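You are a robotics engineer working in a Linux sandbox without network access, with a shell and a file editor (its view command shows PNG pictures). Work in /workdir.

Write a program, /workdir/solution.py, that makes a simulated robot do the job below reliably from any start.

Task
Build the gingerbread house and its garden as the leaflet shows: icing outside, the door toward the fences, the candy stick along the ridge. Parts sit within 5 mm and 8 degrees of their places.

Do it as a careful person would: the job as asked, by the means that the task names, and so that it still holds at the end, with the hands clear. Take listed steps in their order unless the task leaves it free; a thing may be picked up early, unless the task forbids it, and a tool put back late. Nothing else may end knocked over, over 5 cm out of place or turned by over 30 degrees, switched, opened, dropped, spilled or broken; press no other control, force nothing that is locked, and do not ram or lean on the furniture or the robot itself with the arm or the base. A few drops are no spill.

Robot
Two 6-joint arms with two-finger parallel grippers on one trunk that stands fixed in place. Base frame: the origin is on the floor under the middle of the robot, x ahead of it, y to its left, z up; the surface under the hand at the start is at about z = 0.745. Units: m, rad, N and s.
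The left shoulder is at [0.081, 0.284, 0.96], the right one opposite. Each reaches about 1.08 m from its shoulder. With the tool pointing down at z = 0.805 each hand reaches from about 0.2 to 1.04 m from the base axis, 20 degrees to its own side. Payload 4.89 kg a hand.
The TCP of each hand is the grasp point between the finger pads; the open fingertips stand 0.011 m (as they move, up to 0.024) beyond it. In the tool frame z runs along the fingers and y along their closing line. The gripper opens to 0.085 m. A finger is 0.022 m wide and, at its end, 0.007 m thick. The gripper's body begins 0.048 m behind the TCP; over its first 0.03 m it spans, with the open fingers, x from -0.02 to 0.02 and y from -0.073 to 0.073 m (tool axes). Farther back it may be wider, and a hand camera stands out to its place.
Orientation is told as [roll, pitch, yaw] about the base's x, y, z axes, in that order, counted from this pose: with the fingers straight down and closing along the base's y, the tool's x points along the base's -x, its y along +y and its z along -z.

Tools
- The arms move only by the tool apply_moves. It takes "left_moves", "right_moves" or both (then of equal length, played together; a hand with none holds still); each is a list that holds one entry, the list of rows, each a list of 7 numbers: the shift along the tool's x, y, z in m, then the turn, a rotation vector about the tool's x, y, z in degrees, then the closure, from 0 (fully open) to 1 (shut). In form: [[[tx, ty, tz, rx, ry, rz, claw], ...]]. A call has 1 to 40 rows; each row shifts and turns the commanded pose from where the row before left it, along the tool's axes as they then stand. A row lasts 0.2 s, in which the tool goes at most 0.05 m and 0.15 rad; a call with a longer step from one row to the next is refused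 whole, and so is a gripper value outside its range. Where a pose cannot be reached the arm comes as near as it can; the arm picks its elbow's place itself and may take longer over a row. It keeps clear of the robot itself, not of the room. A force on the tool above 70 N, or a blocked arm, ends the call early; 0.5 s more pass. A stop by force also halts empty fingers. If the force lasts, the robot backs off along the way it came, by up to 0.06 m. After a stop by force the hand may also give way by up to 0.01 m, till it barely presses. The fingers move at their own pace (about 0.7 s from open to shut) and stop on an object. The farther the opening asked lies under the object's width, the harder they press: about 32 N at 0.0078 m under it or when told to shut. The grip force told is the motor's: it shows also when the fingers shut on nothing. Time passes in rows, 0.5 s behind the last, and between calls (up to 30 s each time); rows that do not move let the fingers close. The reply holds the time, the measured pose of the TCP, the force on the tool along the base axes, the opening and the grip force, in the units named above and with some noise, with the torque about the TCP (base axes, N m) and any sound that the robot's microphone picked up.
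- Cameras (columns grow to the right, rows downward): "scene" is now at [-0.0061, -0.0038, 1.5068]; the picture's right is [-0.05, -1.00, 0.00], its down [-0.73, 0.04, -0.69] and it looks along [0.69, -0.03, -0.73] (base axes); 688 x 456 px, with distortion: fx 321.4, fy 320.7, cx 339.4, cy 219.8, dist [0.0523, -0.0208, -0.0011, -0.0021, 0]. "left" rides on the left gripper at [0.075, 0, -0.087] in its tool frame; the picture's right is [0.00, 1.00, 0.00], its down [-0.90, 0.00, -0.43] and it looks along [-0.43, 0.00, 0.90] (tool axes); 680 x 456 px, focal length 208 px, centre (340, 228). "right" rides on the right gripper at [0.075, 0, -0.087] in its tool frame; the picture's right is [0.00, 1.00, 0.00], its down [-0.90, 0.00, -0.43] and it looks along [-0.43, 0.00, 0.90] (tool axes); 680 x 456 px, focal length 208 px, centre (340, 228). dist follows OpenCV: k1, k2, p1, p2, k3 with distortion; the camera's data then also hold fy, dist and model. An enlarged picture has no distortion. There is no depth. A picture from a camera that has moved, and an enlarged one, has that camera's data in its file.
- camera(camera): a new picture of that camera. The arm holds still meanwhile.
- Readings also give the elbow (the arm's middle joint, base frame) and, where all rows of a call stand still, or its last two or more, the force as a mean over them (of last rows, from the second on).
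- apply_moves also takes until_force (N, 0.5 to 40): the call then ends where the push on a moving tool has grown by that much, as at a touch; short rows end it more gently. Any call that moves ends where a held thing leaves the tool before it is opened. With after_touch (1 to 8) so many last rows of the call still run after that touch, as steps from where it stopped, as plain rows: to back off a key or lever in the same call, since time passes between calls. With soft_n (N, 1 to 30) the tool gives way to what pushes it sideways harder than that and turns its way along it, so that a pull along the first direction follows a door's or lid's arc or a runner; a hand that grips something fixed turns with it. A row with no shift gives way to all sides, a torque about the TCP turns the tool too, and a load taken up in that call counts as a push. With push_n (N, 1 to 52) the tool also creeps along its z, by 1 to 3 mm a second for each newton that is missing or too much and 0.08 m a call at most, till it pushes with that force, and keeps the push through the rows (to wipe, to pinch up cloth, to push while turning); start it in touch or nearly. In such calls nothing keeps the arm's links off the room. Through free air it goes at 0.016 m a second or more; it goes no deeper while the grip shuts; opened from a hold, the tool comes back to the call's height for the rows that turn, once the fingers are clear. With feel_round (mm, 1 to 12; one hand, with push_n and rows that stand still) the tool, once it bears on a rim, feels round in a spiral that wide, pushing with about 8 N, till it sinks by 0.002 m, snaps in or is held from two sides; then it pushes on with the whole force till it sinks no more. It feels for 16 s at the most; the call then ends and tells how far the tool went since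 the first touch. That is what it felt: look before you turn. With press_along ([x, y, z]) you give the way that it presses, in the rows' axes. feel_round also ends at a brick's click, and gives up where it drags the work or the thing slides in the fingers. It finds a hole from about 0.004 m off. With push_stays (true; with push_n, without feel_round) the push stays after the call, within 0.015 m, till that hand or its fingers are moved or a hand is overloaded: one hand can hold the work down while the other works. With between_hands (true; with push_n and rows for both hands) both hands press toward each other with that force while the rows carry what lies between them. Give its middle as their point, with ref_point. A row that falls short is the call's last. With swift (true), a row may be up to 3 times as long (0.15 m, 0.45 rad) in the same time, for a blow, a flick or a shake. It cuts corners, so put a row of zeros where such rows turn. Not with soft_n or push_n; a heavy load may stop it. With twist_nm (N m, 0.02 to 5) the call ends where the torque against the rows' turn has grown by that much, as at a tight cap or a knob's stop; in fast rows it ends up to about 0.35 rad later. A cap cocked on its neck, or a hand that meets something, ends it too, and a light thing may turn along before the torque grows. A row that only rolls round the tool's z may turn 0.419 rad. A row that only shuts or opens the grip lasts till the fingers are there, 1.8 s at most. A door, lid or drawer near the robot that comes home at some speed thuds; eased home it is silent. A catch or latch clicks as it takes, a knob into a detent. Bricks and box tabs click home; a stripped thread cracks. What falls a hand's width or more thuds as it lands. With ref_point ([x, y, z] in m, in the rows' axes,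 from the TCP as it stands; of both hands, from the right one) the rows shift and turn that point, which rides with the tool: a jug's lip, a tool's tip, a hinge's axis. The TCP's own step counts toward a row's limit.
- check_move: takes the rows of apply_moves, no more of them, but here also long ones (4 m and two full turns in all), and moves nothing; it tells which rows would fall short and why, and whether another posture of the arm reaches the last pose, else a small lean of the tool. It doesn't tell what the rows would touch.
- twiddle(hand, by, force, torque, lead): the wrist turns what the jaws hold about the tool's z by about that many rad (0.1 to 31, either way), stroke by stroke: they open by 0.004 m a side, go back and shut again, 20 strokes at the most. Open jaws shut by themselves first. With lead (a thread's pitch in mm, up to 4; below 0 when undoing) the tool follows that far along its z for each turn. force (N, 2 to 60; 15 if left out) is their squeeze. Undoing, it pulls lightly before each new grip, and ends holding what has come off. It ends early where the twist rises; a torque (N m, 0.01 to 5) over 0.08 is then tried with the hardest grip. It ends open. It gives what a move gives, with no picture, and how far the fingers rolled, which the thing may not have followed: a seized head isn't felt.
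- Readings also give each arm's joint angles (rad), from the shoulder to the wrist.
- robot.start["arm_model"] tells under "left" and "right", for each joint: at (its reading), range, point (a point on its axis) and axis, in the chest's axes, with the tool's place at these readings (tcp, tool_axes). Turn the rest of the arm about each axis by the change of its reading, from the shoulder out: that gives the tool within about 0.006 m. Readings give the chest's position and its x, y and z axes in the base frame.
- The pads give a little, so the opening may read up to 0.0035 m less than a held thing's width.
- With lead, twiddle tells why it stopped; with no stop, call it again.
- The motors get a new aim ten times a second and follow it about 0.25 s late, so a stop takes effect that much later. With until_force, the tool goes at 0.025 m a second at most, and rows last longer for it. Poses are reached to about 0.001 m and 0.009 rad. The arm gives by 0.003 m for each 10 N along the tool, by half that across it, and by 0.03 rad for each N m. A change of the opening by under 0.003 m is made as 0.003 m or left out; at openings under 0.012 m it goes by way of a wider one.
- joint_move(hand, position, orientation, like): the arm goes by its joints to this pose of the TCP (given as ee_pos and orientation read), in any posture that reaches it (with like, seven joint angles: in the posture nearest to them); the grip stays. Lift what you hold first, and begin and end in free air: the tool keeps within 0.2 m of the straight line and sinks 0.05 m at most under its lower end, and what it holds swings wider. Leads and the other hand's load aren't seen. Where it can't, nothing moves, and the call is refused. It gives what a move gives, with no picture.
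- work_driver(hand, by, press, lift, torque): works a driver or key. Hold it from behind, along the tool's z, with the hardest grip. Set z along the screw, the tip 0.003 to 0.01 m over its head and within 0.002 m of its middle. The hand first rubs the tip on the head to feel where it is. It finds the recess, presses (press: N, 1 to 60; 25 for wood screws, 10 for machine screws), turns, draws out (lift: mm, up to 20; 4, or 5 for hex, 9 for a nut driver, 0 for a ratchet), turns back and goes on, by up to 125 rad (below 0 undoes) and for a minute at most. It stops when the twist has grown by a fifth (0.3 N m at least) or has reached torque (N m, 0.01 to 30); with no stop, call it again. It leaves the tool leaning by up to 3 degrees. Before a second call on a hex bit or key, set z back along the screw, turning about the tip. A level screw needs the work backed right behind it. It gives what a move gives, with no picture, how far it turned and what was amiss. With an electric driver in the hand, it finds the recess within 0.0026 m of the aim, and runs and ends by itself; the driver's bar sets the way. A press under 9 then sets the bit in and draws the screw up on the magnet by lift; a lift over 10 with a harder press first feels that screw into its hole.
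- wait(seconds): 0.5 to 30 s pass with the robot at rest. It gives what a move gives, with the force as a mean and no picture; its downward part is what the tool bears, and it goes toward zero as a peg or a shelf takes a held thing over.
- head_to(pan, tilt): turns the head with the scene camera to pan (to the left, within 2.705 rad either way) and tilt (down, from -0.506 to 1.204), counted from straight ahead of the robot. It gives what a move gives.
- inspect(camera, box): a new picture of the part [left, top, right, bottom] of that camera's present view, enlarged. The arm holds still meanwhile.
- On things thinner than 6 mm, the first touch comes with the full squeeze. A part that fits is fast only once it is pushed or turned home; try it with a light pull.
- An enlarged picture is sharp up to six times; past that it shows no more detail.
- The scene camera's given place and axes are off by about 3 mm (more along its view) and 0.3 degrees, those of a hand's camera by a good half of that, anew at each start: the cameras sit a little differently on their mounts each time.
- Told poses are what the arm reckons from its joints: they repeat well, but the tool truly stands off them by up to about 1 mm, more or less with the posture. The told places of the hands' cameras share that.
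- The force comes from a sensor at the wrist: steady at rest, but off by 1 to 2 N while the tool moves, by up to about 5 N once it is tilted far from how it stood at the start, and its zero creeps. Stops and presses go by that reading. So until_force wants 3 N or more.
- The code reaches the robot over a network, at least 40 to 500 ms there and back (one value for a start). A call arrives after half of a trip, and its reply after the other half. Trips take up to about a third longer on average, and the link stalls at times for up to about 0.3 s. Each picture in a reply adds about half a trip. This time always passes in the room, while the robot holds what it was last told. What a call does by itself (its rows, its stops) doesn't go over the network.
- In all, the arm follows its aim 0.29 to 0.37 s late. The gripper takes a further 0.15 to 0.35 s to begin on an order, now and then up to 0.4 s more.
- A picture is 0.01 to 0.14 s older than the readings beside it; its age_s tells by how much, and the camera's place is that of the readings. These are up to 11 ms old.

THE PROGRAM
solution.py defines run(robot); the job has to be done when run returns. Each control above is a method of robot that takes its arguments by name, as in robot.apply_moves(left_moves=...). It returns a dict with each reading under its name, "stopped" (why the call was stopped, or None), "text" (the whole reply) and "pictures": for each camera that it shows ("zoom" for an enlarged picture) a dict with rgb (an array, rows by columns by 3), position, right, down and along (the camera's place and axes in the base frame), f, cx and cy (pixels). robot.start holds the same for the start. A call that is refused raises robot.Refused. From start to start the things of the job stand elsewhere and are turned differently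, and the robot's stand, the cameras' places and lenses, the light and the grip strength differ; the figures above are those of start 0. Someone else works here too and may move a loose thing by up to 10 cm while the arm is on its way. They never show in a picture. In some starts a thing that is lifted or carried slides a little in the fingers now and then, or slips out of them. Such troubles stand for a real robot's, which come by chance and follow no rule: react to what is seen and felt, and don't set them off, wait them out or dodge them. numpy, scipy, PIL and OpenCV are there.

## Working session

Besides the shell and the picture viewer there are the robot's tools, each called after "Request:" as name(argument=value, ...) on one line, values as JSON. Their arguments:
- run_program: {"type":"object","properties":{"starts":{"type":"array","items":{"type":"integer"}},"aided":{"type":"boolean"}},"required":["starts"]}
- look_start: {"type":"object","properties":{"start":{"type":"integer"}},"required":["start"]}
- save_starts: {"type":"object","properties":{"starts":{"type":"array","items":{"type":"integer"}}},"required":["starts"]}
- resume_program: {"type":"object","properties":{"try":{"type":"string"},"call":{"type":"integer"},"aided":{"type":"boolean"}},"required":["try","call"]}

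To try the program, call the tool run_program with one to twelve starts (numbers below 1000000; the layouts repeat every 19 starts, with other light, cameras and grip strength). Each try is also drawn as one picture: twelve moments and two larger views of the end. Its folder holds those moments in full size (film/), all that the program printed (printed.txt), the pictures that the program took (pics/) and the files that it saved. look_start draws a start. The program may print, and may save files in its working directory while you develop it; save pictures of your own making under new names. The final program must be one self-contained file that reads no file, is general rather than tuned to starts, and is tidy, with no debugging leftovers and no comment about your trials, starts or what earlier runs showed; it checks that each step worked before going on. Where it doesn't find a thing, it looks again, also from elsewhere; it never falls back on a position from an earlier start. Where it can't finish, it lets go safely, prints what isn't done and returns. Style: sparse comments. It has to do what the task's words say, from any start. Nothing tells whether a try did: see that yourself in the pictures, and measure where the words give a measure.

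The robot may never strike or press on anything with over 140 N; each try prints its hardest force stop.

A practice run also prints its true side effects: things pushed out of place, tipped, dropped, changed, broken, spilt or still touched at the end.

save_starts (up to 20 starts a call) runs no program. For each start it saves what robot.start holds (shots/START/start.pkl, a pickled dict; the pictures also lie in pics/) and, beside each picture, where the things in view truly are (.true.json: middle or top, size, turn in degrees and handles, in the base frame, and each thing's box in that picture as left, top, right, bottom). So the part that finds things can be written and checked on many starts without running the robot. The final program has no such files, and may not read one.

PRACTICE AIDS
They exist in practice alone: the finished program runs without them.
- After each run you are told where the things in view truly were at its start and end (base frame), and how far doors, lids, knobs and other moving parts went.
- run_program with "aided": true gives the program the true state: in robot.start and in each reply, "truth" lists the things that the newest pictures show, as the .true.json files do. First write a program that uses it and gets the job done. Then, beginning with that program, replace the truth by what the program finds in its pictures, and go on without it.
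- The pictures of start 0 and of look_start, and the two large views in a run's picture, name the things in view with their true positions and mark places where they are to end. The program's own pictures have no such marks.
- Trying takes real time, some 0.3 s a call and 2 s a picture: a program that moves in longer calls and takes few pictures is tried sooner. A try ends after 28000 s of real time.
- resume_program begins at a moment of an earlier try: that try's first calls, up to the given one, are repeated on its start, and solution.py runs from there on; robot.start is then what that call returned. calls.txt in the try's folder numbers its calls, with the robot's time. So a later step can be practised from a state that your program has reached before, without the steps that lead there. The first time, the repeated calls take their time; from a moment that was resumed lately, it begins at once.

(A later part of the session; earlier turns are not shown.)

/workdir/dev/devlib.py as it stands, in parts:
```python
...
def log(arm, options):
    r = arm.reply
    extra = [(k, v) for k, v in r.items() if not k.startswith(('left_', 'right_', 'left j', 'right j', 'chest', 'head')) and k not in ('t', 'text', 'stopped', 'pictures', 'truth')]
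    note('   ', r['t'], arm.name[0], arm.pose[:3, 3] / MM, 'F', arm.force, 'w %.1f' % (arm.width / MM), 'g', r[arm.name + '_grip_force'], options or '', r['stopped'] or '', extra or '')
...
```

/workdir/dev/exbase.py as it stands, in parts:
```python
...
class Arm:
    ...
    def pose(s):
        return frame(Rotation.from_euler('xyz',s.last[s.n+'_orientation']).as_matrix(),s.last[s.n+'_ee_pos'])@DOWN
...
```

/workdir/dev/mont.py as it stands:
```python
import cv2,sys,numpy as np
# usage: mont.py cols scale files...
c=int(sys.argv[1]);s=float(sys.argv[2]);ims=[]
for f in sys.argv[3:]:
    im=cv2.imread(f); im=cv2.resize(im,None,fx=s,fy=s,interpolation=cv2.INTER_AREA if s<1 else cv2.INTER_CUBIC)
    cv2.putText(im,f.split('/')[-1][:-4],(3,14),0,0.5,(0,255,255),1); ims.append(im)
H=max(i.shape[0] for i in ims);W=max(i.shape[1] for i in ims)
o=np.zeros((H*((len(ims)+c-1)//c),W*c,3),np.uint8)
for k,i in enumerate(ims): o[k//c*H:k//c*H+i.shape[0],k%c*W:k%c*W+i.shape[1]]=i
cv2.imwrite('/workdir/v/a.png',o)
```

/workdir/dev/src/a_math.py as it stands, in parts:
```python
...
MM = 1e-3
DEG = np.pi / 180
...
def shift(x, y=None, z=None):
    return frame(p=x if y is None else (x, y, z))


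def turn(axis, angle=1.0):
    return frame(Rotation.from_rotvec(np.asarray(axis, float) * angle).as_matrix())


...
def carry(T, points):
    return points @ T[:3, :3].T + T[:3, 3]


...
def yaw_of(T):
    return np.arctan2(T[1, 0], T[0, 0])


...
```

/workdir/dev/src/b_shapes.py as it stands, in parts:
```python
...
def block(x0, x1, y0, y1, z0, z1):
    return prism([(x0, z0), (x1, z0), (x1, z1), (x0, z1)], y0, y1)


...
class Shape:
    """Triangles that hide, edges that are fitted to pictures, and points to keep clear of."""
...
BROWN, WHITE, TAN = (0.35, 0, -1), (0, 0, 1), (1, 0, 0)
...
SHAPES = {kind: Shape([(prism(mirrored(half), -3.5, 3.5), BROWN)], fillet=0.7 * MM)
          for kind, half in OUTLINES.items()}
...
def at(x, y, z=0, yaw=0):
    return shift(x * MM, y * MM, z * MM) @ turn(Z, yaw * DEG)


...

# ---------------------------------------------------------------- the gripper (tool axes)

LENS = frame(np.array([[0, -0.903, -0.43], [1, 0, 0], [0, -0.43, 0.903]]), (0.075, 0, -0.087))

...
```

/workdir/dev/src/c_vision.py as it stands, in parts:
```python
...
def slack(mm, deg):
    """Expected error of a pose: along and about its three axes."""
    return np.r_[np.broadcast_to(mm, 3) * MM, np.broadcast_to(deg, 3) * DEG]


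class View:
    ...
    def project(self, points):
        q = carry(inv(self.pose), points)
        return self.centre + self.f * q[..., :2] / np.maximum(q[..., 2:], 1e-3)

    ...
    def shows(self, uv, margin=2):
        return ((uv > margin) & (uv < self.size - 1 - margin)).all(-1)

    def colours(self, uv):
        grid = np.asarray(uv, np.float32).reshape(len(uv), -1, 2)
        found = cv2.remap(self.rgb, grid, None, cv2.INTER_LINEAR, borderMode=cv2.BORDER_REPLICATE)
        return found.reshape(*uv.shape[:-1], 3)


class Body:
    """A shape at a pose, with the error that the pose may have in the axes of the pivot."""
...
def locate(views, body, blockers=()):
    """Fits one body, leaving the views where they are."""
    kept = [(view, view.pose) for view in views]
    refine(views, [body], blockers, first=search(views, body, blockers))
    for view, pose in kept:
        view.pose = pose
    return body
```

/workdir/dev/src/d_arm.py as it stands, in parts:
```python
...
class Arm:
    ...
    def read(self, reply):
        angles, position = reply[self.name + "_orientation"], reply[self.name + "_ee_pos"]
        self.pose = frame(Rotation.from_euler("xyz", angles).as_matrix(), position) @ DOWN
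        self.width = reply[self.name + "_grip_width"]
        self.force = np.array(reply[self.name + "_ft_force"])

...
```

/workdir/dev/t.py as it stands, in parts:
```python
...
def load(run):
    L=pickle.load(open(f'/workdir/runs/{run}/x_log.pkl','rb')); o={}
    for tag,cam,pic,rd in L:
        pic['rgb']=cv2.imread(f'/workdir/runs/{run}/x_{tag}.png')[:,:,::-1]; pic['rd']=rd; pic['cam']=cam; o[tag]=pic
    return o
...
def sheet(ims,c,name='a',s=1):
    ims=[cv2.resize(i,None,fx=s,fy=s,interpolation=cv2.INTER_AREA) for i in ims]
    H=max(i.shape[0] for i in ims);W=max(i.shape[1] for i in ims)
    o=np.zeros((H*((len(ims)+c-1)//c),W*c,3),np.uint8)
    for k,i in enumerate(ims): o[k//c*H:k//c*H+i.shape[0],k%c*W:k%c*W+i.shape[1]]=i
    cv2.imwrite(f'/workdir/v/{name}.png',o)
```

Request:
run_program(starts=[0,1,2,3,4,5,6,7,8,9,10,11])

```text
start 0: the program ran to its end; ended at 11 s after 8 calls; force stops 0; side effects: none; picture: runs/010_start0/film.png
truly, at the start (base frame, m): slotted house base middle [0.751, -0.052, 0.753], turned -98.0 degrees; door gable middle [0.745, 0.311, 0.802], turned -94.0 degrees; window gable middle [0.81, 0.306, 0.802], turned -94.0 degrees; gingerbread side middle [0.68, 0.316, 0.778], turned -94.0 degrees; gingerbread side middle [0.615, 0.321, 0.778], turned -94.0 degrees; gingerbread tree middle [0.799, 0.171, 0.79], turned -94.0 degrees; gingerbread tree middle [0.734, 0.176, 0.79], turned -94.0 degrees; red lollipop middle [0.702, 0.221, 0.762], turned 159.0 degrees; red lollipop middle [0.58, 0.143, 0.762], turned -174.0 degrees; gingerbread man middle [0.669, 0.181, 0.784], turned -94.0 degrees; gingerbread fence middle [0.574, -0.288, 0.769], turned -90.0 degrees; gingerbread fence middle [0.573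, -0.393, 0.769], turned -90.0 degrees; gingerbread roof middle [0.709, -0.271, 0.761], turned -90.0 degrees; gingerbread roof middle [0.708, -0.376, 0.761], turned -90.0 degrees; candy stick middle [0.707, -0.452, 0.765], turned -90.0 degrees; roof board middle [0.663, -0.349, 0.755], turned -90.0 degrees
truly, at the end (base frame, m): slotted house base middle [0.751, -0.052, 0.753], turned -98.0 degrees; door gable middle [0.745, 0.311, 0.802], turned -94.0 degrees; window gable middle [0.81, 0.306, 0.802], turned -94.0 degrees; gingerbread side middle [0.68, 0.316, 0.778], turned -94.0 degrees; gingerbread side middle [0.615, 0.321, 0.778], turned -94.0 degrees; gingerbread tree middle [0.799, 0.171, 0.79], turned -94.0 degrees; gingerbread tree middle [0.734, 0.176, 0.79], turned -94.0 degrees; red lollipop middle [0.702, 0.221, 0.762], turned 159.0 degrees; red lollipop middle [0.58, 0.143, 0.762], turned -174.0 degrees; gingerbread man middle [0.669, 0.181, 0.784], turned -94.0 degrees; gingerbread fence middle [0.574, -0.288, 0.769], turned -90.0 degrees; gingerbread fence middle [0.573, -0.393, 0.769], turned -90.0 degrees; gingerbread roof middle [0.709, -0.271, 0.761], turned -90.0 degrees; gingerbread roof middle [0.708, -0.376, 0.761], turned -90.0 degrees; candy stick middle [0.707, -0.452, 0.765], turned -90.0 degrees; roof board middle [0.663, -0.349, 0.755], turned -90.0 degrees

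start 1: the program ran to its end; ended at 7 s after 8 calls; force stops 0; side effects: none; picture: runs/010_start1/film.png
truly, at the start (base frame, m): slotted house base middle [0.701, -0.058, 0.753], turned -93.0 degrees; door gable middle [0.685, 0.295, 0.802], turned -90.0 degrees; window gable middle [0.75, 0.295, 0.802], turned -90.0 degrees; gingerbread side middle [0.62, 0.295, 0.778], turned -90.0 degrees; gingerbread side middle [0.555, 0.295, 0.778], turned -90.0 degrees; gingerbread tree middle [0.75, 0.16, 0.79], turned -90.0 degrees; gingerbread tree middle [0.685, 0.16, 0.79], turned -90.0 degrees; red lollipop middle [0.53, -0.013, 0.756], turned 61.0 degrees; red lollipop middle [0.629, 0.106, 0.756], turned -83.0 degrees; gingerbread man middle [0.62, 0.16, 0.784], turned -90.0 degrees; gingerbread fence middle [0.524, -0.29, 0.769], turned -90.0 degrees; gingerbread fence middle [0.524, -0.395, 0.769], turned -90.0 degrees; gingerbread roof middle [0.659, -0.272, 0.761], turned -90.0 degrees; gingerbread roof middle [0.659, -0.377, 0.761], turned -90.0 degrees; candy stick middle [0.659, -0.453, 0.765], turned -90.0 degrees; gable board middle [0.65, 0.245, 0.753], turned -90.0 degrees
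truly, at the end (base frame, m): slotted house base middle [0.701, -0.058, 0.753], turned -93.0 degrees; door gable middle [0.685, 0.295, 0.802], turned -90.0 degrees; window gable middle [0.75, 0.295, 0.802], turned -90.0 degrees; gingerbread side middle [0.62, 0.295, 0.778], turned -90.0 degrees; gingerbread side middle [0.555, 0.295, 0.778], turned -90.0 degrees; gingerbread tree middle [0.75, 0.16, 0.79], turned -90.0 degrees; gingerbread tree middle [0.685, 0.16, 0.79], turned -90.0 degrees; red lollipop middle [0.53, -0.013, 0.756], turned 61.0 degrees; red lollipop middle [0.629, 0.106, 0.756], turned -83.0 degrees; gingerbread man middle [0.62, 0.16, 0.784], turned -90.0 degrees; gingerbread fence middle [0.524, -0.29, 0.769], turned -90.0 degrees; gingerbread fence middle [0.524, -0.395, 0.769], turned -90.0 degrees; gingerbread roof middle [0.659, -0.272, 0.761], turned -90.0 degrees; gingerbread roof middle [0.659, -0.377, 0.761], turned -90.0 degrees; candy stick middle [0.659, -0.453, 0.765], turned -90.0 degrees; roof board middle [0.614, -0.35, 0.755], turned -90.0 degrees

start 2: the program ran to its end; ended at 7 s after 8 calls; force stops 0; side effects: none; picture: runs/010_start2/film.png
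truly, at the start (base frame, m): slotted house base middle [0.733, -0.051, 0.753], turned -90.0 degrees; door gable middle [0.685, 0.295, 0.802], turned -90.0 degrees; window gable middle [0.75, 0.295, 0.802], turned -90.0 degrees; gingerbread side middle [0.62, 0.295, 0.778], turned -90.0 degrees; gingerbread side middle [0.555, 0.295, 0.778], turned -90.0 degrees; gingerbread tree middle [0.75, 0.16, 0.79], turned -90.0 degrees; gingerbread tree middle [0.685, 0.16, 0.79], turned -90.0 degrees; red lollipop middle [0.555, 0.205, 0.78], turned -90.0 degrees; red lollipop middle [0.706, 0.086, 0.756], turned -59.0 degrees; gingerbread man middle [0.62, 0.16, 0.784], turned -90.0 degrees; gingerbread fence middle [0.6, -0.286, 0.769], turned -97.0 degrees; gingerbread fence middle [0.587, -0.39, 0.769], turned -97.0 degrees; gingerbread roof middle [0.736, -0.285, 0.761], turned -97.0 degrees; gingerbread roof middle [0.723, -0.389, 0.761], turned -97.0 degrees; candy stick middle [0.714, -0.464, 0.765], turned -97.0 degrees; gable board middle [0.65, 0.245, 0.753], turned -90.0 degrees
truly, at the end (base frame, m): slotted house base middle [0.733, -0.051, 0.753], turned -90.0 degrees; door gable middle [0.685, 0.295, 0.802], turned -90.0 degrees; window gable middle [0.75, 0.295, 0.802], turned -90.0 degrees; gingerbread side middle [0.62, 0.295, 0.778], turned -90.0 degrees; gingerbread side middle [0.555, 0.295, 0.778], turned -90.0 degrees; gingerbread tree middle [0.75, 0.16, 0.79], turned -90.0 degrees; gingerbread tree middle [0.685, 0.16, 0.79], turned -90.0 degrees; red lollipop middle [0.555, 0.205, 0.78], turned -90.0 degrees; red lollipop middle [0.706, 0.086, 0.756], turned -59.0 degrees; gingerbread man middle [0.62, 0.16, 0.784], turned -90.0 degrees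; gingerbread fence middle [0.6, -0.286, 0.769], turned -97.0 degrees; gingerbread fence middle [0.587, -0.39, 0.769], turned -97.0 degrees; gingerbread roof middle [0.736, -0.285, 0.761], turned -97.0 degrees; gingerbread roof middle [0.723, -0.389, 0.761], turned -97.0 degrees; candy stick middle [0.714, -0.464, 0.765], turned -97.0 degrees; roof board middle [0.682, -0.357, 0.755], turned -97.0 degrees

start 3: the program ran to its end; ended at 9 s after 8 calls; force stops 0; side effects: none; picture: runs/010_start3/film.png
truly, at the start (base frame, m): slotted house base middle [0.742, -0.105, 0.753], turned 93.0 degrees; door gable middle [0.735, 0.245, 0.802], turned -90.0 degrees; window gable middle [0.8, 0.245, 0.802], turned -90.0 degrees; gingerbread side middle [0.67, 0.245, 0.778], turned -90.0 degrees; gingerbread side middle [0.605, 0.245, 0.778], turned -90.0 degrees; gingerbread tree middle [0.8, 0.11, 0.79], turned -90.0 degrees; gingerbread tree middle [0.735, 0.11, 0.79], turned -90.0 degrees; red lollipop middle [0.605, 0.155, 0.78], turned -90.0 degrees; red lollipop middle [0.578, -0.002, 0.756], turned 68.0 degrees; gingerbread man middle [0.67, 0.11, 0.784], turned -90.0 degrees; gingerbread fence middle [0.588, -0.358, 0.769], turned -84.0 degrees; gingerbread fence middle [0.599, -0.463, 0.769], turned -84.0 degrees; gingerbread roof middle [0.72, -0.326, 0.761], turned -84.0 degrees; gingerbread roof middle [0.731, -0.43, 0.761], turned -84.0 degrees; candy stick middle [0.74, -0.506, 0.765], turned -84.0 degrees; gable board middle [0.7, 0.195, 0.753], turned -90.0 degrees
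truly, at the end (base frame, m): slotted house base middle [0.742, -0.105, 0.753], turned 93.0 degrees; door gable middle [0.735, 0.245, 0.802], turned -90.0 degrees; window gable middle [0.8, 0.245, 0.802], turned -90.0 degrees; gingerbread side middle [0.67, 0.245, 0.778], turned -90.0 degrees; gingerbread side middle [0.605, 0.245, 0.778], turned -90.0 degrees; gingerbread tree middle [0.8, 0.11, 0.79], turned -90.0 degrees; gingerbread tree middle [0.735, 0.11, 0.79], turned -90.0 degrees; red lollipop middle [0.605, 0.155, 0.78], turned -90.0 degrees; red lollipop middle [0.578, -0.002, 0.756], turned 68.0 degrees; gingerbread man middle [0.67, 0.11, 0.784], turned -90.0 degrees; gingerbread fence middle [0.588, -0.358, 0.769], turned -84.0 degrees; gingerbread fence middle [0.599, -0.463, 0.769], turned -84.0 degrees; gingerbread roof middle [0.72, -0.326, 0.761], turned -84.0 degrees; gingerbread roof middle [0.731, -0.43, 0.761], turned -84.0 degrees; candy stick middle [0.74, -0.506, 0.765], turned -84.0 degrees; roof board middle [0.684, -0.408, 0.755], turned -84.0 degrees

start 4: the program ran to its end; ended at 8 s after 8 calls; force stops 0; side effects: none; picture: runs/010_start4/film.png
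truly, at the start (base frame, m): slotted house base middle [0.591, -0.052, 0.753], turned 89.0 degrees; door gable middle [0.688, 0.314, 0.802], turned -88.0 degrees; window gable middle [0.753, 0.316, 0.802], turned -88.0 degrees; gingerbread side middle [0.623, 0.312, 0.778], turned -88.0 degrees; gingerbread side middle [0.558, 0.31, 0.778], turned -88.0 degrees; gingerbread tree middle [0.758, 0.181, 0.79], turned -88.0 degrees; gingerbread tree middle [0.693, 0.179, 0.79], turned -88.0 degrees; red lollipop middle [0.58, 0.195, 0.763], turned 39.0 degrees; red lollipop middle [0.604, 0.112, 0.756], turned 95.0 degrees; gingerbread man middle [0.628, 0.177, 0.784], turned -88.0 degrees; gingerbread fence middle [0.56, -0.295, 0.769], turned -88.0 degrees; gingerbread fence middle [0.563, -0.4, 0.769], turned -88.0 degrees; gingerbread roof middle [0.695, -0.274, 0.761], turned -88.0 degrees; gingerbread roof middle [0.697, -0.378, 0.761], turned -88.0 degrees; candy stick middle [0.699, -0.454, 0.765], turned -88.0 degrees; gable board middle [0.655, 0.263, 0.753], turned -88.0 degrees
truly, at the end (base frame, m): slotted house base middle [0.591, -0.052, 0.753], turned 89.0 degrees; door gable middle [0.688, 0.314, 0.802], turned -88.0 degrees; window gable middle [0.753, 0.316, 0.802], turned -88.0 degrees; gingerbread side middle [0.623, 0.312, 0.778], turned -88.0 degrees; gingerbread side middle [0.558, 0.31, 0.778], turned -88.0 degrees; gingerbread tree middle [0.758, 0.181, 0.79], turned -88.0 degrees; gingerbread tree middle [0.693, 0.179, 0.79], turned -88.0 degrees; red lollipop middle [0.58, 0.195, 0.763], turned 39.0 degrees; red lollipop middle [0.604, 0.112, 0.756], turned 95.0 degrees; gingerbread man middle [0.628, 0.177, 0.784], turned -88.0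 degrees; gingerbread fence middle [0.56, -0.295, 0.769], turned -88.0 degrees; gingerbread fence middle [0.563, -0.4, 0.769], turned -88.0 degrees; gingerbread roof middle [0.695, -0.274, 0.761], turned -88.0 degrees; gingerbread roof middle [0.697, -0.378, 0.761], turned -88.0 degrees; candy stick middle [0.699, -0.454, 0.765], turned -88.0 degrees; roof board middle [0.652, -0.353, 0.755], turned -88.0 degrees

start 5: the program ran to its end; ended at 8 s after 8 calls; force stops 0; side effects: none; picture: runs/010_start5/film.png
truly, at the start (base frame, m): slotted house base middle [0.623, 0.012, 0.753], turned 177.0 degrees; door gable middle [0.706, 0.41, 0.802], turned -87.0 degrees; window gable middle [0.771, 0.413, 0.802], turned -87.0 degrees; gingerbread side middle [0.641, 0.407, 0.778], turned -87.0 degrees; gingerbread side middle [0.576, 0.404, 0.778], turned -87.0 degrees; gingerbread tree middle [0.777, 0.278, 0.79], turned -87.0 degrees; gingerbread tree middle [0.712, 0.275, 0.79], turned -87.0 degrees; red lollipop middle [0.674, 0.173, 0.756], turned -154.0 degrees; red lollipop middle [0.515, 0.209, 0.756], turned 85.0 degrees; gingerbread man middle [0.647, 0.272, 0.784], turned -87.0 degrees; gingerbread fence middle [0.573, -0.213, 0.769], turned -83.0 degrees; gingerbread fence middle [0.585, -0.317, 0.769], turned -83.0 degrees; gingerbread roof middle [0.705, -0.18, 0.761], turned -83.0 degrees; gingerbread roof middle [0.717, -0.284, 0.761], turned -83.0 degrees; candy stick middle [0.725, -0.359, 0.765], turned -83.0 degrees; roof board middle [0.669, -0.262, 0.755], turned -83.0 degrees
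truly, at the end (base frame, m): slotted house base middle [0.623, 0.012, 0.753], turned 177.0 degrees; door gable middle [0.706, 0.41, 0.802], turned -87.0 degrees; window gable middle [0.771, 0.413, 0.802], turned -87.0 degrees; gingerbread side middle [0.641, 0.407, 0.778], turned -87.0 degrees; gingerbread side middle [0.576, 0.404, 0.778], turned -87.0 degrees; gingerbread tree middle [0.777, 0.278, 0.79], turned -87.0 degrees; gingerbread tree middle [0.712, 0.275, 0.79], turned -87.0 degrees; red lollipop middle [0.674, 0.173, 0.756], turned -154.0 degrees; red lollipop middle [0.515, 0.209, 0.756], turned 85.0 degrees; gingerbread man middle [0.647, 0.272, 0.784], turned -87.0 degrees; gingerbread fence middle [0.573, -0.213, 0.769], turned -83.0 degrees; gingerbread fence middle [0.585, -0.317, 0.769], turned -83.0 degrees; gingerbread roof middle [0.705, -0.18, 0.761], turned -83.0 degrees; gingerbread roof middle [0.717, -0.284, 0.761], turned -83.0 degrees; candy stick middle [0.725, -0.359, 0.765], turned -83.0 degrees; gable board middle [0.673, 0.358, 0.753], turned -87.0 degrees

start 6: the program ran to its end; ended at 10 s after 8 calls; force stops 0; side effects: none; picture: runs/010_start6/film.png
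truly, at the start (base frame, m): slotted house base middle [0.753, -0.065, 0.753], turned -92.0 degrees; door gable middle [0.705, 0.316, 0.802], turned -87.0 degrees; window gable middle [0.77, 0.319, 0.802], turned -87.0 degrees; gingerbread side middle [0.64, 0.313, 0.778], turned -87.0 degrees; gingerbread side middle [0.575, 0.31, 0.778], turned -87.0 degrees; gingerbread tree middle [0.777, 0.184, 0.79], turned -87.0 degrees; gingerbread tree middle [0.712, 0.181, 0.79], turned -87.0 degrees; red lollipop middle [0.57, 0.183, 0.764], turned -126.0 degrees; red lollipop middle [0.687, 0.157, 0.762], turned -148.0 degrees; gingerbread man middle [0.647, 0.178, 0.784], turned -87.0 degrees; gingerbread fence middle [0.544, -0.301, 0.769], turned -86.0 degrees; gingerbread fence middle [0.551, -0.405, 0.769], turned -86.0 degrees; gingerbread roof middle [0.661, -0.289, 0.761], turned -87.0 degrees; gingerbread roof middle [0.685, -0.378, 0.761], turned -86.0 degrees; candy stick middle [0.69, -0.454, 0.765], turned -86.0 degrees; gable board middle [0.673, 0.264, 0.753], turned -87.0 degrees
truly, at the end (base frame, m): slotted house base middle [0.753, -0.065, 0.753], turned -92.0 degrees; door gable middle [0.705, 0.316, 0.802], turned -87.0 degrees; window gable middle [0.77, 0.319, 0.802], turned -87.0 degrees; gingerbread side middle [0.64, 0.313, 0.778], turned -87.0 degrees; gingerbread side middle [0.575, 0.31, 0.778], turned -87.0 degrees; gingerbread tree middle [0.777, 0.184, 0.79], turned -87.0 degrees; gingerbread tree middle [0.712, 0.181, 0.79], turned -87.0 degrees; red lollipop middle [0.57, 0.183, 0.764], turned -126.0 degrees; red lollipop middle [0.687, 0.157, 0.762], turned -148.0 degrees; gingerbread man middle [0.647, 0.178, 0.784], turned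 -87.0 degrees; gingerbread fence middle [0.544, -0.301, 0.769], turned -86.0 degrees; gingerbread fence middle [0.551, -0.405, 0.769], turned -86.0 degrees; gingerbread roof middle [0.661, -0.289, 0.761], turned -87.0 degrees; gingerbread roof middle [0.685, -0.378, 0.761], turned -86.0 degrees; candy stick middle [0.69, -0.454, 0.765], turned -86.0 degrees; roof board middle [0.638, -0.354, 0.755], turned -86.0 degrees

start 7: the program ran to its end; ended at 10 s after 8 calls; force stops 0; side effects: none; picture: runs/010_start7/film.png
truly, at the start (base frame, m): slotted house base middle [0.744, -0.119, 0.753], turned -90.0 degrees; door gable middle [0.742, 0.239, 0.802], turned -94.0 degrees; window gable middle [0.807, 0.233, 0.802], turned -94.0 degrees; gingerbread side middle [0.677, 0.244, 0.778], turned -94.0 degrees; gingerbread side middle [0.612, 0.249, 0.778], turned -94.0 degrees; gingerbread tree middle [0.796, 0.099, 0.79], turned -94.0 degrees; gingerbread tree middle [0.731, 0.104, 0.79], turned -94.0 degrees; red lollipop middle [0.605, 0.159, 0.78], turned -94.0 degrees; red lollipop middle [0.629, 0.112, 0.762], turned 4.0 degrees; gingerbread man middle [0.666, 0.109, 0.784], turned -94.0 degrees; gingerbread fence middle [0.588, -0.34, 0.769], turned -91.0 degrees; gingerbread fence middle [0.587, -0.445, 0.769], turned -91.0 degrees; gingerbread roof middle [0.723, -0.324, 0.761], turned -91.0 degrees; gingerbread roof middle [0.722, -0.429, 0.761], turned -91.0 degrees; candy stick middle [0.721, -0.505, 0.765], turned -91.0 degrees; gable board middle [0.703, 0.191, 0.753], turned -94.0 degrees
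truly, at the end (base frame, m): slotted house base middle [0.744, -0.119, 0.753], turned -90.0 degrees; door gable middle [0.742, 0.239, 0.802], turned -94.0 degrees; window gable middle [0.807, 0.233, 0.802], turned -94.0 degrees; gingerbread side middle [0.677, 0.244, 0.778], turned -94.0 degrees; gingerbread side middle [0.612, 0.249, 0.778], turned -94.0 degrees; gingerbread tree middle [0.796, 0.099, 0.79], turned -94.0 degrees; gingerbread tree middle [0.731, 0.104, 0.79], turned -94.0 degrees; red lollipop middle [0.605, 0.159, 0.78], turned -94.0 degrees; red lollipop middle [0.629, 0.112, 0.762], turned 4.0 degrees; gingerbread man middle [0.666, 0.109, 0.784], turned -94.0 degrees; gingerbread fence middle [0.588, -0.34, 0.769], turned -91.0 degrees; gingerbread fence middle [0.587, -0.445, 0.769], turned -91.0 degrees; gingerbread roof middle [0.723, -0.324, 0.761], turned -91.0 degrees; gingerbread roof middle [0.722, -0.429, 0.761], turned -91.0 degrees; candy stick middle [0.721, -0.505, 0.765], turned -91.0 degrees; roof board middle [0.677, -0.401, 0.755], turned -91.0 degrees

start 8: the program ran to its end; ended at 8 s after 8 calls; force stops 0; side effects: none; picture: runs/010_start8/film.png
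truly, at the start (base frame, m): slotted house base middle [0.646, -0.031, 0.753], turned 4.0 degrees; door gable middle [0.685, 0.295, 0.802], turned -90.0 degrees; window gable middle [0.75, 0.295, 0.802], turned -90.0 degrees; gingerbread side middle [0.62, 0.295, 0.778], turned -90.0 degrees; gingerbread side middle [0.555, 0.295, 0.778], turned -90.0 degrees; gingerbread tree middle [0.75, 0.16, 0.79], turned -90.0 degrees; gingerbread tree middle [0.685, 0.16, 0.79], turned -90.0 degrees; red lollipop middle [0.656, 0.113, 0.762], turned 172.0 degrees; red lollipop middle [0.5, 0.104, 0.756], turned -140.0 degrees; gingerbread man middle [0.62, 0.16, 0.784], turned -90.0 degrees; gingerbread fence middle [0.561, -0.26, 0.769], turned -90.0 degrees; gingerbread fence middle [0.56, -0.365, 0.769], turned -90.0 degrees; gingerbread roof middle [0.696, -0.242, 0.761], turned -90.0 degrees; gingerbread roof middle [0.695, -0.347, 0.761], turned -90.0 degrees; candy stick middle [0.695, -0.423, 0.765], turned -90.0 degrees; gable board middle [0.65, 0.245, 0.753], turned -90.0 degrees
truly, at the end (base frame, m): slotted house base middle [0.646, -0.031, 0.753], turned 4.0 degrees; door gable middle [0.685, 0.295, 0.802], turned -90.0 degrees; window gable middle [0.75, 0.295, 0.802], turned -90.0 degrees; gingerbread side middle [0.62, 0.295, 0.778], turned -90.0 degrees; gingerbread side middle [0.555, 0.295, 0.778], turned -90.0 degrees; gingerbread tree middle [0.75, 0.16, 0.79], turned -90.0 degrees; gingerbread tree middle [0.685, 0.16, 0.79], turned -90.0 degrees; red lollipop middle [0.656, 0.113, 0.762], turned 172.0 degrees; red lollipop middle [0.5, 0.104, 0.756], turned -140.0 degrees; gingerbread man middle [0.62, 0.16, 0.784], turned -90.0 degrees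; gingerbread fence middle [0.561, -0.26, 0.769], turned -90.0 degrees; gingerbread fence middle [0.56, -0.365, 0.769], turned -90.0 degrees; gingerbread roof middle [0.696, -0.242, 0.761], turned -90.0 degrees; gingerbread roof middle [0.695, -0.347, 0.761], turned -90.0 degrees; candy stick middle [0.695, -0.423, 0.765], turned -90.0 degrees; roof board middle [0.65, -0.32, 0.755], turned -90.0 degrees

start 9: the program ran to its end; ended at 7 s after 8 calls; force stops 0; side effects: none; picture: runs/010_start9/film.png
truly, at the start (base frame, m): slotted house base middle [0.756, -0.078, 0.753], turned 179.0 degrees; door gable middle [0.735, 0.245, 0.802], turned -90.0 degrees; window gable middle [0.8, 0.245, 0.802], turned -90.0 degrees; gingerbread side middle [0.67, 0.245, 0.778], turned -90.0 degrees; gingerbread side middle [0.605, 0.245, 0.778], turned -90.0 degrees; gingerbread tree middle [0.8, 0.11, 0.79], turned -90.0 degrees; gingerbread tree middle [0.735, 0.11, 0.79], turned -90.0 degrees; red lollipop middle [0.621, 0.142, 0.763], turned 115.0 degrees; red lollipop middle [0.575, 0.077, 0.762], turned 158.0 degrees; gingerbread man middle [0.67, 0.11, 0.784], turned -90.0 degrees; gingerbread fence middle [0.622, -0.313, 0.769], turned -90.0 degrees; gingerbread fence middle [0.622, -0.418, 0.769], turned -90.0 degrees; gingerbread roof middle [0.757, -0.295, 0.761], turned -90.0 degrees; gingerbread roof middle [0.757, -0.4, 0.761], turned -90.0 degrees; candy stick middle [0.756, -0.476, 0.765], turned -90.0 degrees; gable board middle [0.7, 0.195, 0.753], turned -90.0 degrees
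truly, at the end (base frame, m): slotted house base middle [0.756, -0.078, 0.753], turned 179.0 degrees; door gable middle [0.735, 0.245, 0.802], turned -90.0 degrees; window gable middle [0.8, 0.245, 0.802], turned -90.0 degrees; gingerbread side middle [0.67, 0.245, 0.778], turned -90.0 degrees; gingerbread side middle [0.605, 0.245, 0.778], turned -90.0 degrees; gingerbread tree middle [0.8, 0.11, 0.79], turned -90.0 degrees; gingerbread tree middle [0.735, 0.11, 0.79], turned -90.0 degrees; red lollipop middle [0.621, 0.142, 0.763], turned 115.0 degrees; red lollipop middle [0.575, 0.077, 0.762], turned 158.0 degrees; gingerbread man middle [0.67, 0.11, 0.784], turned -90.0 degrees; gingerbread fence middle [0.622, -0.313, 0.769], turned -90.0 degrees; gingerbread fence middle [0.622, -0.418, 0.769], turned -90.0 degrees; gingerbread roof middle [0.757, -0.295, 0.761], turned -90.0 degrees; gingerbread roof middle [0.757, -0.4, 0.761], turned -90.0 degrees; candy stick middle [0.756, -0.476, 0.765], turned -90.0 degrees

start 10: the program ran to its end; ended at 7 s after 8 calls; force stops 0; side effects: none; picture: runs/010_start10/film.png
truly, at the start (base frame, m): slotted house base middle [0.683, -0.063, 0.753], turned -16.0 degrees; door gable middle [0.699, 0.295, 0.802], turned -88.0 degrees; window gable middle [0.764, 0.297, 0.802], turned -88.0 degrees; gingerbread side middle [0.634, 0.293, 0.778], turned -88.0 degrees; gingerbread side middle [0.569, 0.292, 0.778], turned -88.0 degrees; gingerbread tree middle [0.768, 0.162, 0.79], turned -88.0 degrees; gingerbread tree middle [0.703, 0.16, 0.79], turned -88.0 degrees; red lollipop middle [0.591, 0.148, 0.763], turned 77.0 degrees; red lollipop middle [0.671, 0.15, 0.762], turned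 161.0 degrees; gingerbread man middle [0.638, 0.158, 0.784], turned -88.0 degrees; gingerbread fence middle [0.56, -0.285, 0.769], turned -90.0 degrees; gingerbread fence middle [0.56, -0.39, 0.769], turned -90.0 degrees; gingerbread roof middle [0.695, -0.267, 0.761], turned -90.0 degrees; gingerbread roof middle [0.695, -0.372, 0.761], turned -90.0 degrees; candy stick middle [0.695, -0.448, 0.765], turned -90.0 degrees; roof board middle [0.65, -0.345, 0.755], turned -90.0 degrees
truly, at the end (base frame, m): slotted house base middle [0.683, -0.063, 0.753], turned -16.0 degrees; door gable middle [0.699, 0.295, 0.802], turned -88.0 degrees; window gable middle [0.764, 0.297, 0.802], turned -88.0 degrees; gingerbread side middle [0.634, 0.293, 0.778], turned -88.0 degrees; gingerbread side middle [0.569, 0.292, 0.778], turned -88.0 degrees; gingerbread tree middle [0.768, 0.162, 0.79], turned -88.0 degrees; gingerbread tree middle [0.703, 0.16, 0.79], turned -88.0 degrees; red lollipop middle [0.591, 0.148, 0.763], turned 77.0 degrees; red lollipop middle [0.671, 0.15, 0.762], turned 161.0 degrees; gingerbread man middle [0.638, 0.158, 0.784], turned -88.0 degrees; gingerbread fence middle [0.56, -0.285, 0.769], turned -90.0 degrees; gingerbread fence middle [0.56, -0.39, 0.769], turned -90.0 degrees; gingerbread roof middle [0.695, -0.267, 0.761], turned -90.0 degrees; gingerbread roof middle [0.695, -0.372, 0.761], turned -90.0 degrees; candy stick middle [0.695, -0.448, 0.765], turned -90.0 degrees; roof board middle [0.65, -0.345, 0.755], turned -90.0 degrees

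start 11: the program ran to its end; ended at 7 s after 8 calls; force stops 0; side effects: none; picture: runs/010_start11/film.png
truly, at the start (base frame, m): slotted house base middle [0.643, -0.058, 0.753], turned 172.0 degrees; door gable middle [0.714, 0.286, 0.802], turned -88.0 degrees; window gable middle [0.779, 0.288, 0.802], turned -88.0 degrees; gingerbread side middle [0.649, 0.284, 0.778], turned -88.0 degrees; gingerbread side middle [0.584, 0.282, 0.778], turned -88.0 degrees; gingerbread tree middle [0.783, 0.154, 0.79], turned -88.0 degrees; gingerbread tree middle [0.718, 0.151, 0.79], turned -88.0 degrees; red lollipop middle [0.569, 0.075, 0.756], turned 102.0 degrees; red lollipop middle [0.589, 0.132, 0.78], turned -88.0 degrees; gingerbread man middle [0.653, 0.149, 0.784], turned -88.0 degrees; gingerbread fence middle [0.594, -0.291, 0.769], turned -92.0 degrees; gingerbread fence middle [0.59, -0.396, 0.769], turned -92.0 degrees; gingerbread roof middle [0.729, -0.277, 0.761], turned -92.0 degrees; gingerbread roof middle [0.726, -0.382, 0.761], turned -92.0 degrees; candy stick middle [0.723, -0.458, 0.765], turned -92.0 degrees; roof board middle [0.682, -0.354, 0.755], turned -92.0 degrees
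truly, at the end (base frame, m): slotted house base middle [0.643, -0.058, 0.753], turned 172.0 degrees; door gable middle [0.714, 0.286, 0.802], turned -88.0 degrees; window gable middle [0.779, 0.288, 0.802], turned -88.0 degrees; gingerbread side middle [0.649, 0.284, 0.778], turned -88.0 degrees; gingerbread side middle [0.584, 0.282, 0.778], turned -88.0 degrees; gingerbread tree middle [0.783, 0.154, 0.79], turned -88.0 degrees; gingerbread tree middle [0.718, 0.151, 0.79], turned -88.0 degrees; red lollipop middle [0.569, 0.075, 0.756], turned 102.0 degrees; red lollipop middle [0.589, 0.132, 0.78], turned -88.0 degrees; gingerbread man middle [0.653, 0.149, 0.784], turned -88.0 degrees; gingerbread fence middle [0.594, -0.291, 0.769], turned -92.0 degrees; gingerbread fence middle [0.59, -0.396, 0.769], turned -92.0 degrees; gingerbread roof middle [0.729, -0.277, 0.761], turned -92.0 degrees; gingerbread roof middle [0.726, -0.382, 0.761], turned -92.0 degrees; candy stick middle [0.723, -0.458, 0.765], turned -92.0 degrees; roof board middle [0.682, -0.354, 0.755], turned -92.0 degrees
```

```bash
cd /workdir; python3 dev/mont.py 3 0.66 runs/010_start{0,5,10}/x_t{0,1,2}.png runs/010_start{3,4,9}/x_w.png
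```

```text
(no output)
```

View /workdir/v/a.png

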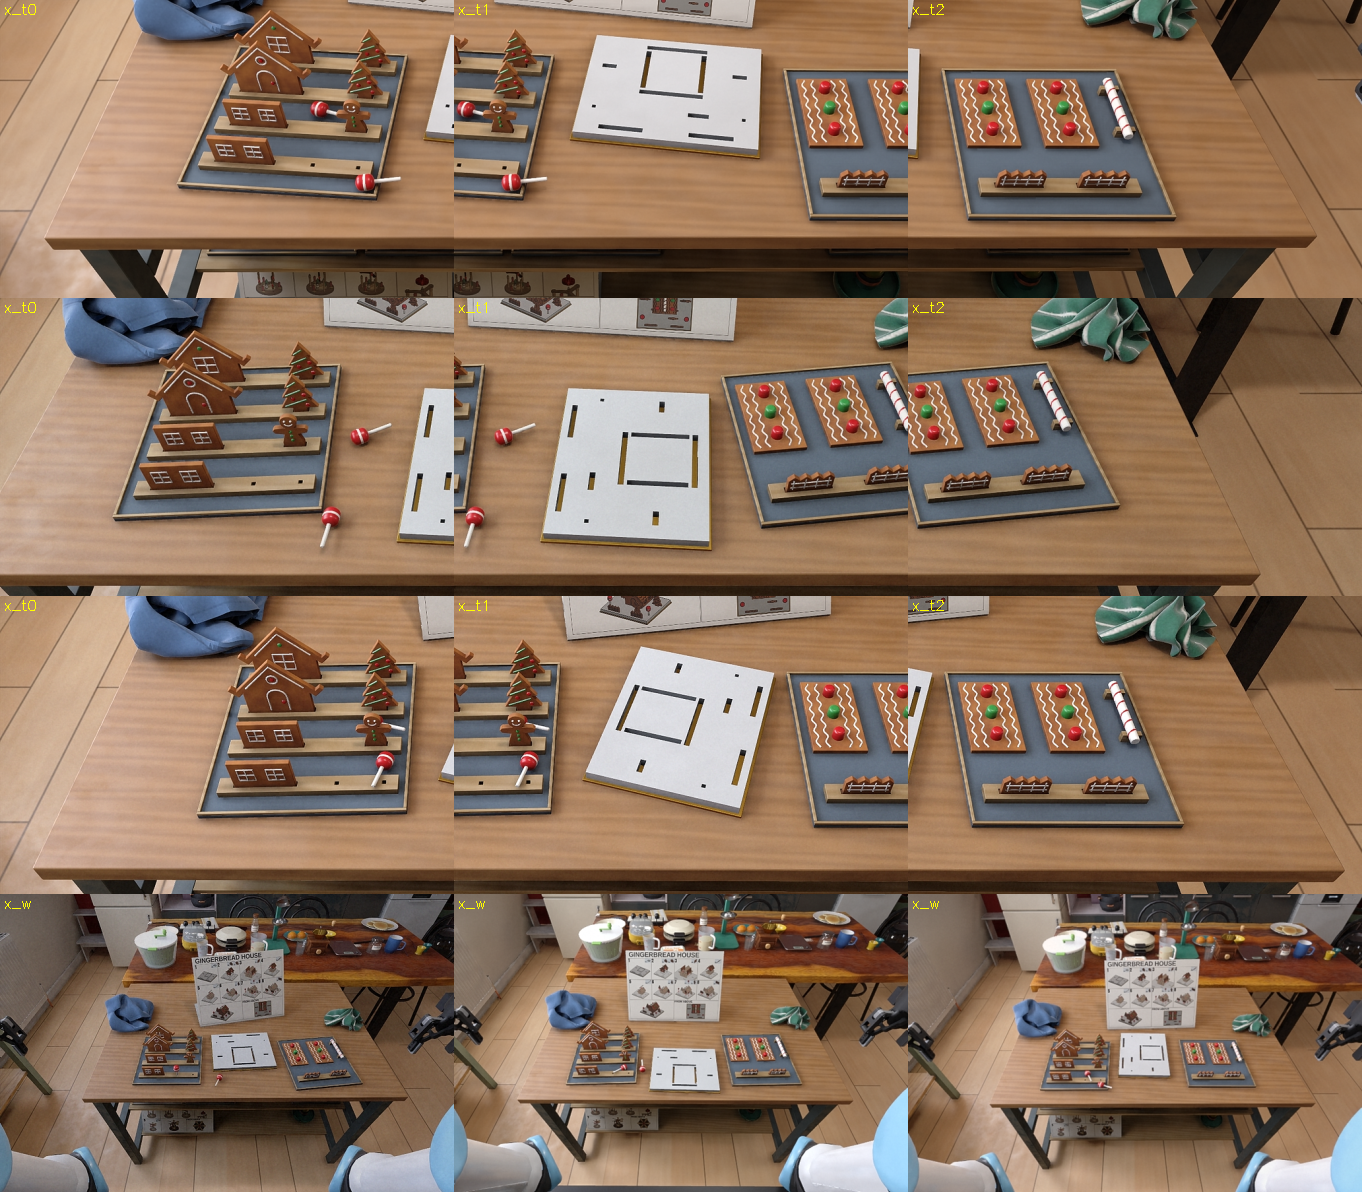

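```bash
cd /workdir; cat > dev/t3.py <<'E'
exec(open('/workdir/dev/t.py').read())
from scipy.optimize import least_squares
for s in (0,3,4,9,10):
    o=load(f'010_start{s}'); v=View(o['w']); im=v.rgb
    m=((im.min(2)>0.72*im.max(2))&(im.max(2)>105)).astype(np.uint8)
    m=cv2.morphologyEx(m,cv2.MORPH_OPEN,np.ones((3,3)))
    n,l,st,c=cv2.connectedComponentsWithStats(m)
    p=v.project(np.array([0.97,-0.02,0.9])); k=np.bincount(l[int(p[1])-15:int(p[1])+15,int(p[0])-15:int(p[0])+15].ravel())[1:].argmax()+1
    P=np.argwhere(l==k)[:,::-1].astype(float)
    cs=np.array([P[np.argmax(P@d)] for d in ((-1,1),(1,1),(1,-1),(-1,-1))])
    def f(x):
        T=shift(x[0],x[1],0.745)@turn(Z,x[2])@turn(Y,x[3])
        return (v.project(carry(T,np.array([(0,x[4]/2,0),(0,-x[4]/2,0),(0,-x[4]/2,x[5]),(0,x[4]/2,x[5])])))-cs).ravel()
    r=least_squares(f,[0.9,0,0,0.3,0.4,0.3]); print(s,r.x*[1e3,1e3,1/DEG,1/DEG,1e3,1e3],r.fun)
E
python3 dev/t3.py; python3 - <<'E'
import cv2
im=cv2.imread('/workdir/runs/010_start3/x_w.png')[60:240,250:480]; im2=cv2.imread('/workdir/runs/010_start10/x_w.png')[60:240,250:480]
import numpy as np
cv2.imwrite('/workdir/v/a.png',cv2.resize(np.hstack([im,im2]),None,fx=2.5,fy=2.5,interpolation=cv2.INTER_CUBIC))
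E
```

```text
0 [943.37  32.65  -0.95  64.67 415.47 592.99] [-1.18  5.32 -1.74 -5.34  2.05 -1.13  1.27  1.18]
3 [ 957.55 -127.85   12.04   30.32  420.88  299.53] [ 0.57 -0.46 -0.1   0.4   0.13 -0.15 -0.56  0.21]
4 [895.94 -13.46   2.65  68.55 423.91 653.99] [-0.78  2.   -0.56 -1.98  0.56 -2.    1.03  1.92]
9 [ 949.81 -106.95  -20.3   -18.73  380.64  459.26] [  4.9  -16.71 -12.69  13.3    7.38  -8.63  -2.43  11.25]
10 [909.51 -71.45 -17.28 -15.35 366.07 452.64] [  4.5  -19.02 -15.13  15.37   9.06 -10.56  -2.22  13.37]
```

View /workdir/v/a.png

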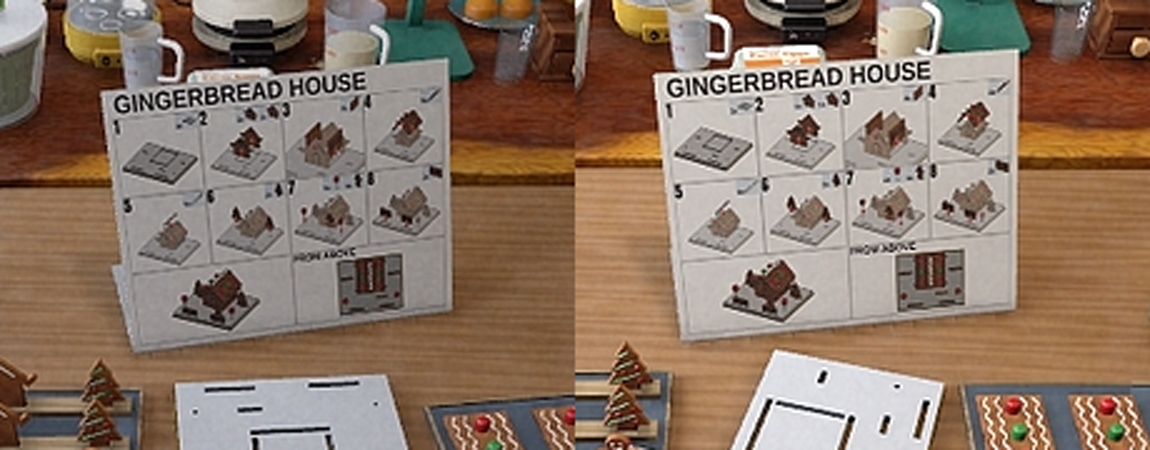

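```bash
cd /workdir; python3 - <<'E'
f='dev/src/b_shapes.py'; s=open(f).read()
s=s.replace('''

# ---------------------------------------------------------------- the gripper''','''SHAPES["leaflet"] = Shape([([carry(at(0, 0, -6) @ turn(X, 60 * DEG), f) for f in block(-210, 210, 0, 297, -1, 1)], WHITE)])


# ---------------------------------------------------------------- the gripper''')
open(f,'w').write(s)
E
cat > dev/t4.py <<'E'
exec(open('/workdir/dev/t.py').read())
import json
FLOOR=0.751
CELL=4*MM
GRID=np.stack(np.meshgrid(np.arange(0.3,1.15,CELL),np.arange(-0.8,0.7,CELL)),-1)
def plan_view(views,z):
    points=np.dstack([GRID,np.full(GRID.shape[:2],z)]); out=np.zeros(points.shape,np.float32)
    for view in views:
        uv=view.project(points); seen=view.shows(uv); out[seen]=view.colours(uv)[seen]
    return out
def matches(layer,patches,yaws,count):
    half=int(max(np.hypot(max(-p[0],p[1]),max(-p[2],p[3])) for p in patches)*MM/CELL)
    padded=cv2.copyMakeBorder(layer.astype(np.float32),half,half,half,half,cv2.BORDER_CONSTANT)
    g=np.stack(np.meshgrid(*[np.arange(-half,half+1)*CELL/MM]*2),-1)
    scores=[]
    for yaw in yaws:
        x,y=(g@turn(Z,yaw*DEG)[:2,:2]).transpose(2,0,1); t=np.zeros(x.shape,np.float32)
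        for x0,x1,y0,y1,v in patches: t[(x>x0)&(x<x1)&(y>y0)&(y<y1)]=v
        scores.append(cv2.matchTemplate(padded,t/t[t>0].sum(),cv2.TM_CCORR))
    best,which=np.max(scores,0),np.argmax(scores,0); out=[]
    for _ in range(count):
        k=np.unravel_index(best.argmax(),best.shape); out.append((best[k],shift(*GRID[k],FLOOR)@turn(Z,yaws[which[k]]*DEG)))
        best[np.linalg.norm(GRID-GRID[k],axis=2)<0.2]=-9
    return out
res={}
ims=[]
for s in range(12):
    t0=time.time()
    o=load(f'010_start{s}'); vs=[View(o[k]) for k in ('w','t0','t1','t2')]
    pv=plan_view(vs,0.756)+1
    r,g,b=pv.transpose(2,0,1)
    # warmth relative to the table
    warm=np.log(r/b); tab=np.median(warm[(GRID[...,0]>0.5)&(GRID[...,0]<0.9)&(abs(GRID[...,1])<0.6)]); lum=np.log(g)-np.log(np.median(g[(GRID[...,0]>0.5)&(GRID[...,0]<0.9)&(abs(GRID[...,1])<0.6)]))
    cool=tab-warm
    white=(cool>0.35)&(lum>0.08); blue=(cool>0.55)&(lum<0.08)&(g>5)
    if s in(0,3,7,9): ims+= [np.dstack([blue*255,white*255,white*0]).astype(np.uint8).transpose(1,0,2)[::-1,::-1].copy()]
    out={}
    cands=[Body(SHAPES['base'],T@turn(Z,a),slack((5,5,0),(0,0,1.5))) for sc,T in matches(white,[(-145,145,-120,120,-1.5),(-127,127,-102,102,1)],np.arange(0,180,3),2) for a in (0,np.pi)]
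    for c in cands: locate(vs[1:],c)
    out['base']=max(cands,key=lambda c:c.score); sc=[round(c.score,2) for c in cands]
    mm=matches(blue,[(-145,145,-145,145,-1.5),(-129,129,-129,129,1)],np.arange(0,90,3),2)
    for kind in ('rack','tray'):
        cands=[Body(SHAPES[kind],T@turn(Z,a*np.pi/2),slack((6,6,0),(0,0,1.5))) for _,T in mm for a in range(4)]
        for c in cands: locate(vs[1:],c)
        out[kind]=max(cands,key=lambda c:c.score); sc.append(sorted(round(c.score,2) for c in cands)[::-1][:3])
    lw=(cool>0.3)&(g>5)
    (ls,T),=matches(lw,[(-240,240,-25,50,-1),(-215,215,0,50,1)],np.arange(-120,-59,3),1)
    out['leaflet']=locate(vs[:1],Body(SHAPES['leaflet'],T,slack((10,8,0),(0,0,2))))
    print(s,*[np.r_[b.pose[:2,3]*1e3,yaw_of(b.pose)/DEG].round(1) for b in out.values()],np.array(sc[:4]),np.array(sc[4:]).ravel(),round(ls,2),round(out['leaflet'].score,2),round(time.time()-t0,1))
    res[s]={k:b.pose for k,b in out.items()}
pickle.dump(res,open('/workdir/dev/boards.pkl','wb'))
sheet(ims,2,s=1.5)
E
python3 dev/t4.py
```

```text
0 [752.9 -45.1 -97.5] [ 666.  -341.8  -90.2] [ 665.7 -341.8  -90.2] [936.5  30.6 -98.3] [0.53 1.   0.3  0.29] [0.38 0.31 0.3  0.82 0.58 0.46] 0.96 0.71 1.4
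1 [704.9 -59.6 -92.6] [ 619.1 -350.6  -90.1] [ 618.8 -350.6  -90.1] [896.7 -99.9 -77.3] [0.39 0.87 0.48 0.45] [0.33 0.32 0.3  0.8  0.58 0.47] 0.84 0.64 1.3
2 [737.6 -52.8 -90.3] [ 685.5 -357.5  -97.3] [ 685.1 -357.4  -97.3] [886.6  -3.  -93.3] [0.41 0.94 0.44 0.61] [0.39 0.32 0.26 0.91 0.6  0.44] 0.88 0.7 1.3
3 [ 740.5 -105.6   93.7] [ 685.2 -409.6  -83.4] [ 684.9 -409.6  -83.4] [ 950.7 -126.2  -78.5] [1.   0.48 0.61 0.73] [0.35 0.34 0.31 0.86 0.63 0.5 ] 0.88 0.63 1.3
4 [596.6 -51.7  88.4] [ 657.  -352.2  -88.7] [ 656.2 -352.2  -88.7] [890.5 -13.2 -90.7] [1.   0.54 0.59 0.52] [0.36 0.33 0.29 0.77 0.62 0.43] 0.87 0.7 1.4
5 [618.5   7.3 176.4] [ 670.  -262.4  -83. ] [ 665.  -263.4  -83.3] [886.7  62.2 -95.1] [0.58 0.29 0.19 0.27] [0.3  0.28 0.23 0.59 0.4  0.39] 0.9 0.94 1.4
6 [758.3 -63.2 -91.8] [ 647.6 -356.3 -176.3] [ 641.5 -351.5  -86.2] [908.2 -34.5 -85.3] [0.5  0.98 0.58 0.52] [0.31 0.3  0.29 0.79 0.56 0.44] 0.89 0.7 1.3
7 [ 750.3 -117.5  -89.5] [ 688.9 -401.   -90.6] [ 684.3 -401.   -90.6] [908.7 -72.7 -87.5] [0.48 1.   0.59 0.62] [0.29 0.28 0.27 0.71 0.56 0.45] 0.91 0.59 1.2
8 [645.1 -30.3   4.1] [ 649.5 -318.6  -90.3] [ 649.1 -318.6  -90.3] [895.6 -24.8 -87.8] [1.   0.5  0.59 0.5 ] [0.34 0.29 0.29 0.84 0.6  0.46] 0.88 0.71 1.4
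9 [751.5 -77.7 178.7] [ 697.7 -371.5  -90.2] [ 708.4 -371.5  -90.3] [ 932.6 -124.1  -88.5] [0.42 1.   0.78 0.74] [0.31 0.3  0.27 0.87 0.57 0.47] 0.92 0.7 1.2
10 [682.9 -63.1 -16.5] [ 649.4 -344.7  -90.3] [ 649.  -344.7  -90.3] [895.8 -97.  -82.1] [0.52 1.   0.5  0.52] [0.37 0.33 0.27 0.83 0.61 0.46] 0.87 0.7 1.4
11 [645.3 -64.6 171.7] [ 672.4 -360.3  -92.1] [ 683.  -360.8  -92.2] [ 898.1  -96.9 -101.2] [1.   0.5  0.18 0.13] [0.33 0.32 0.28 0.7  0.53 0.46] 0.91 0.5 1.3
```

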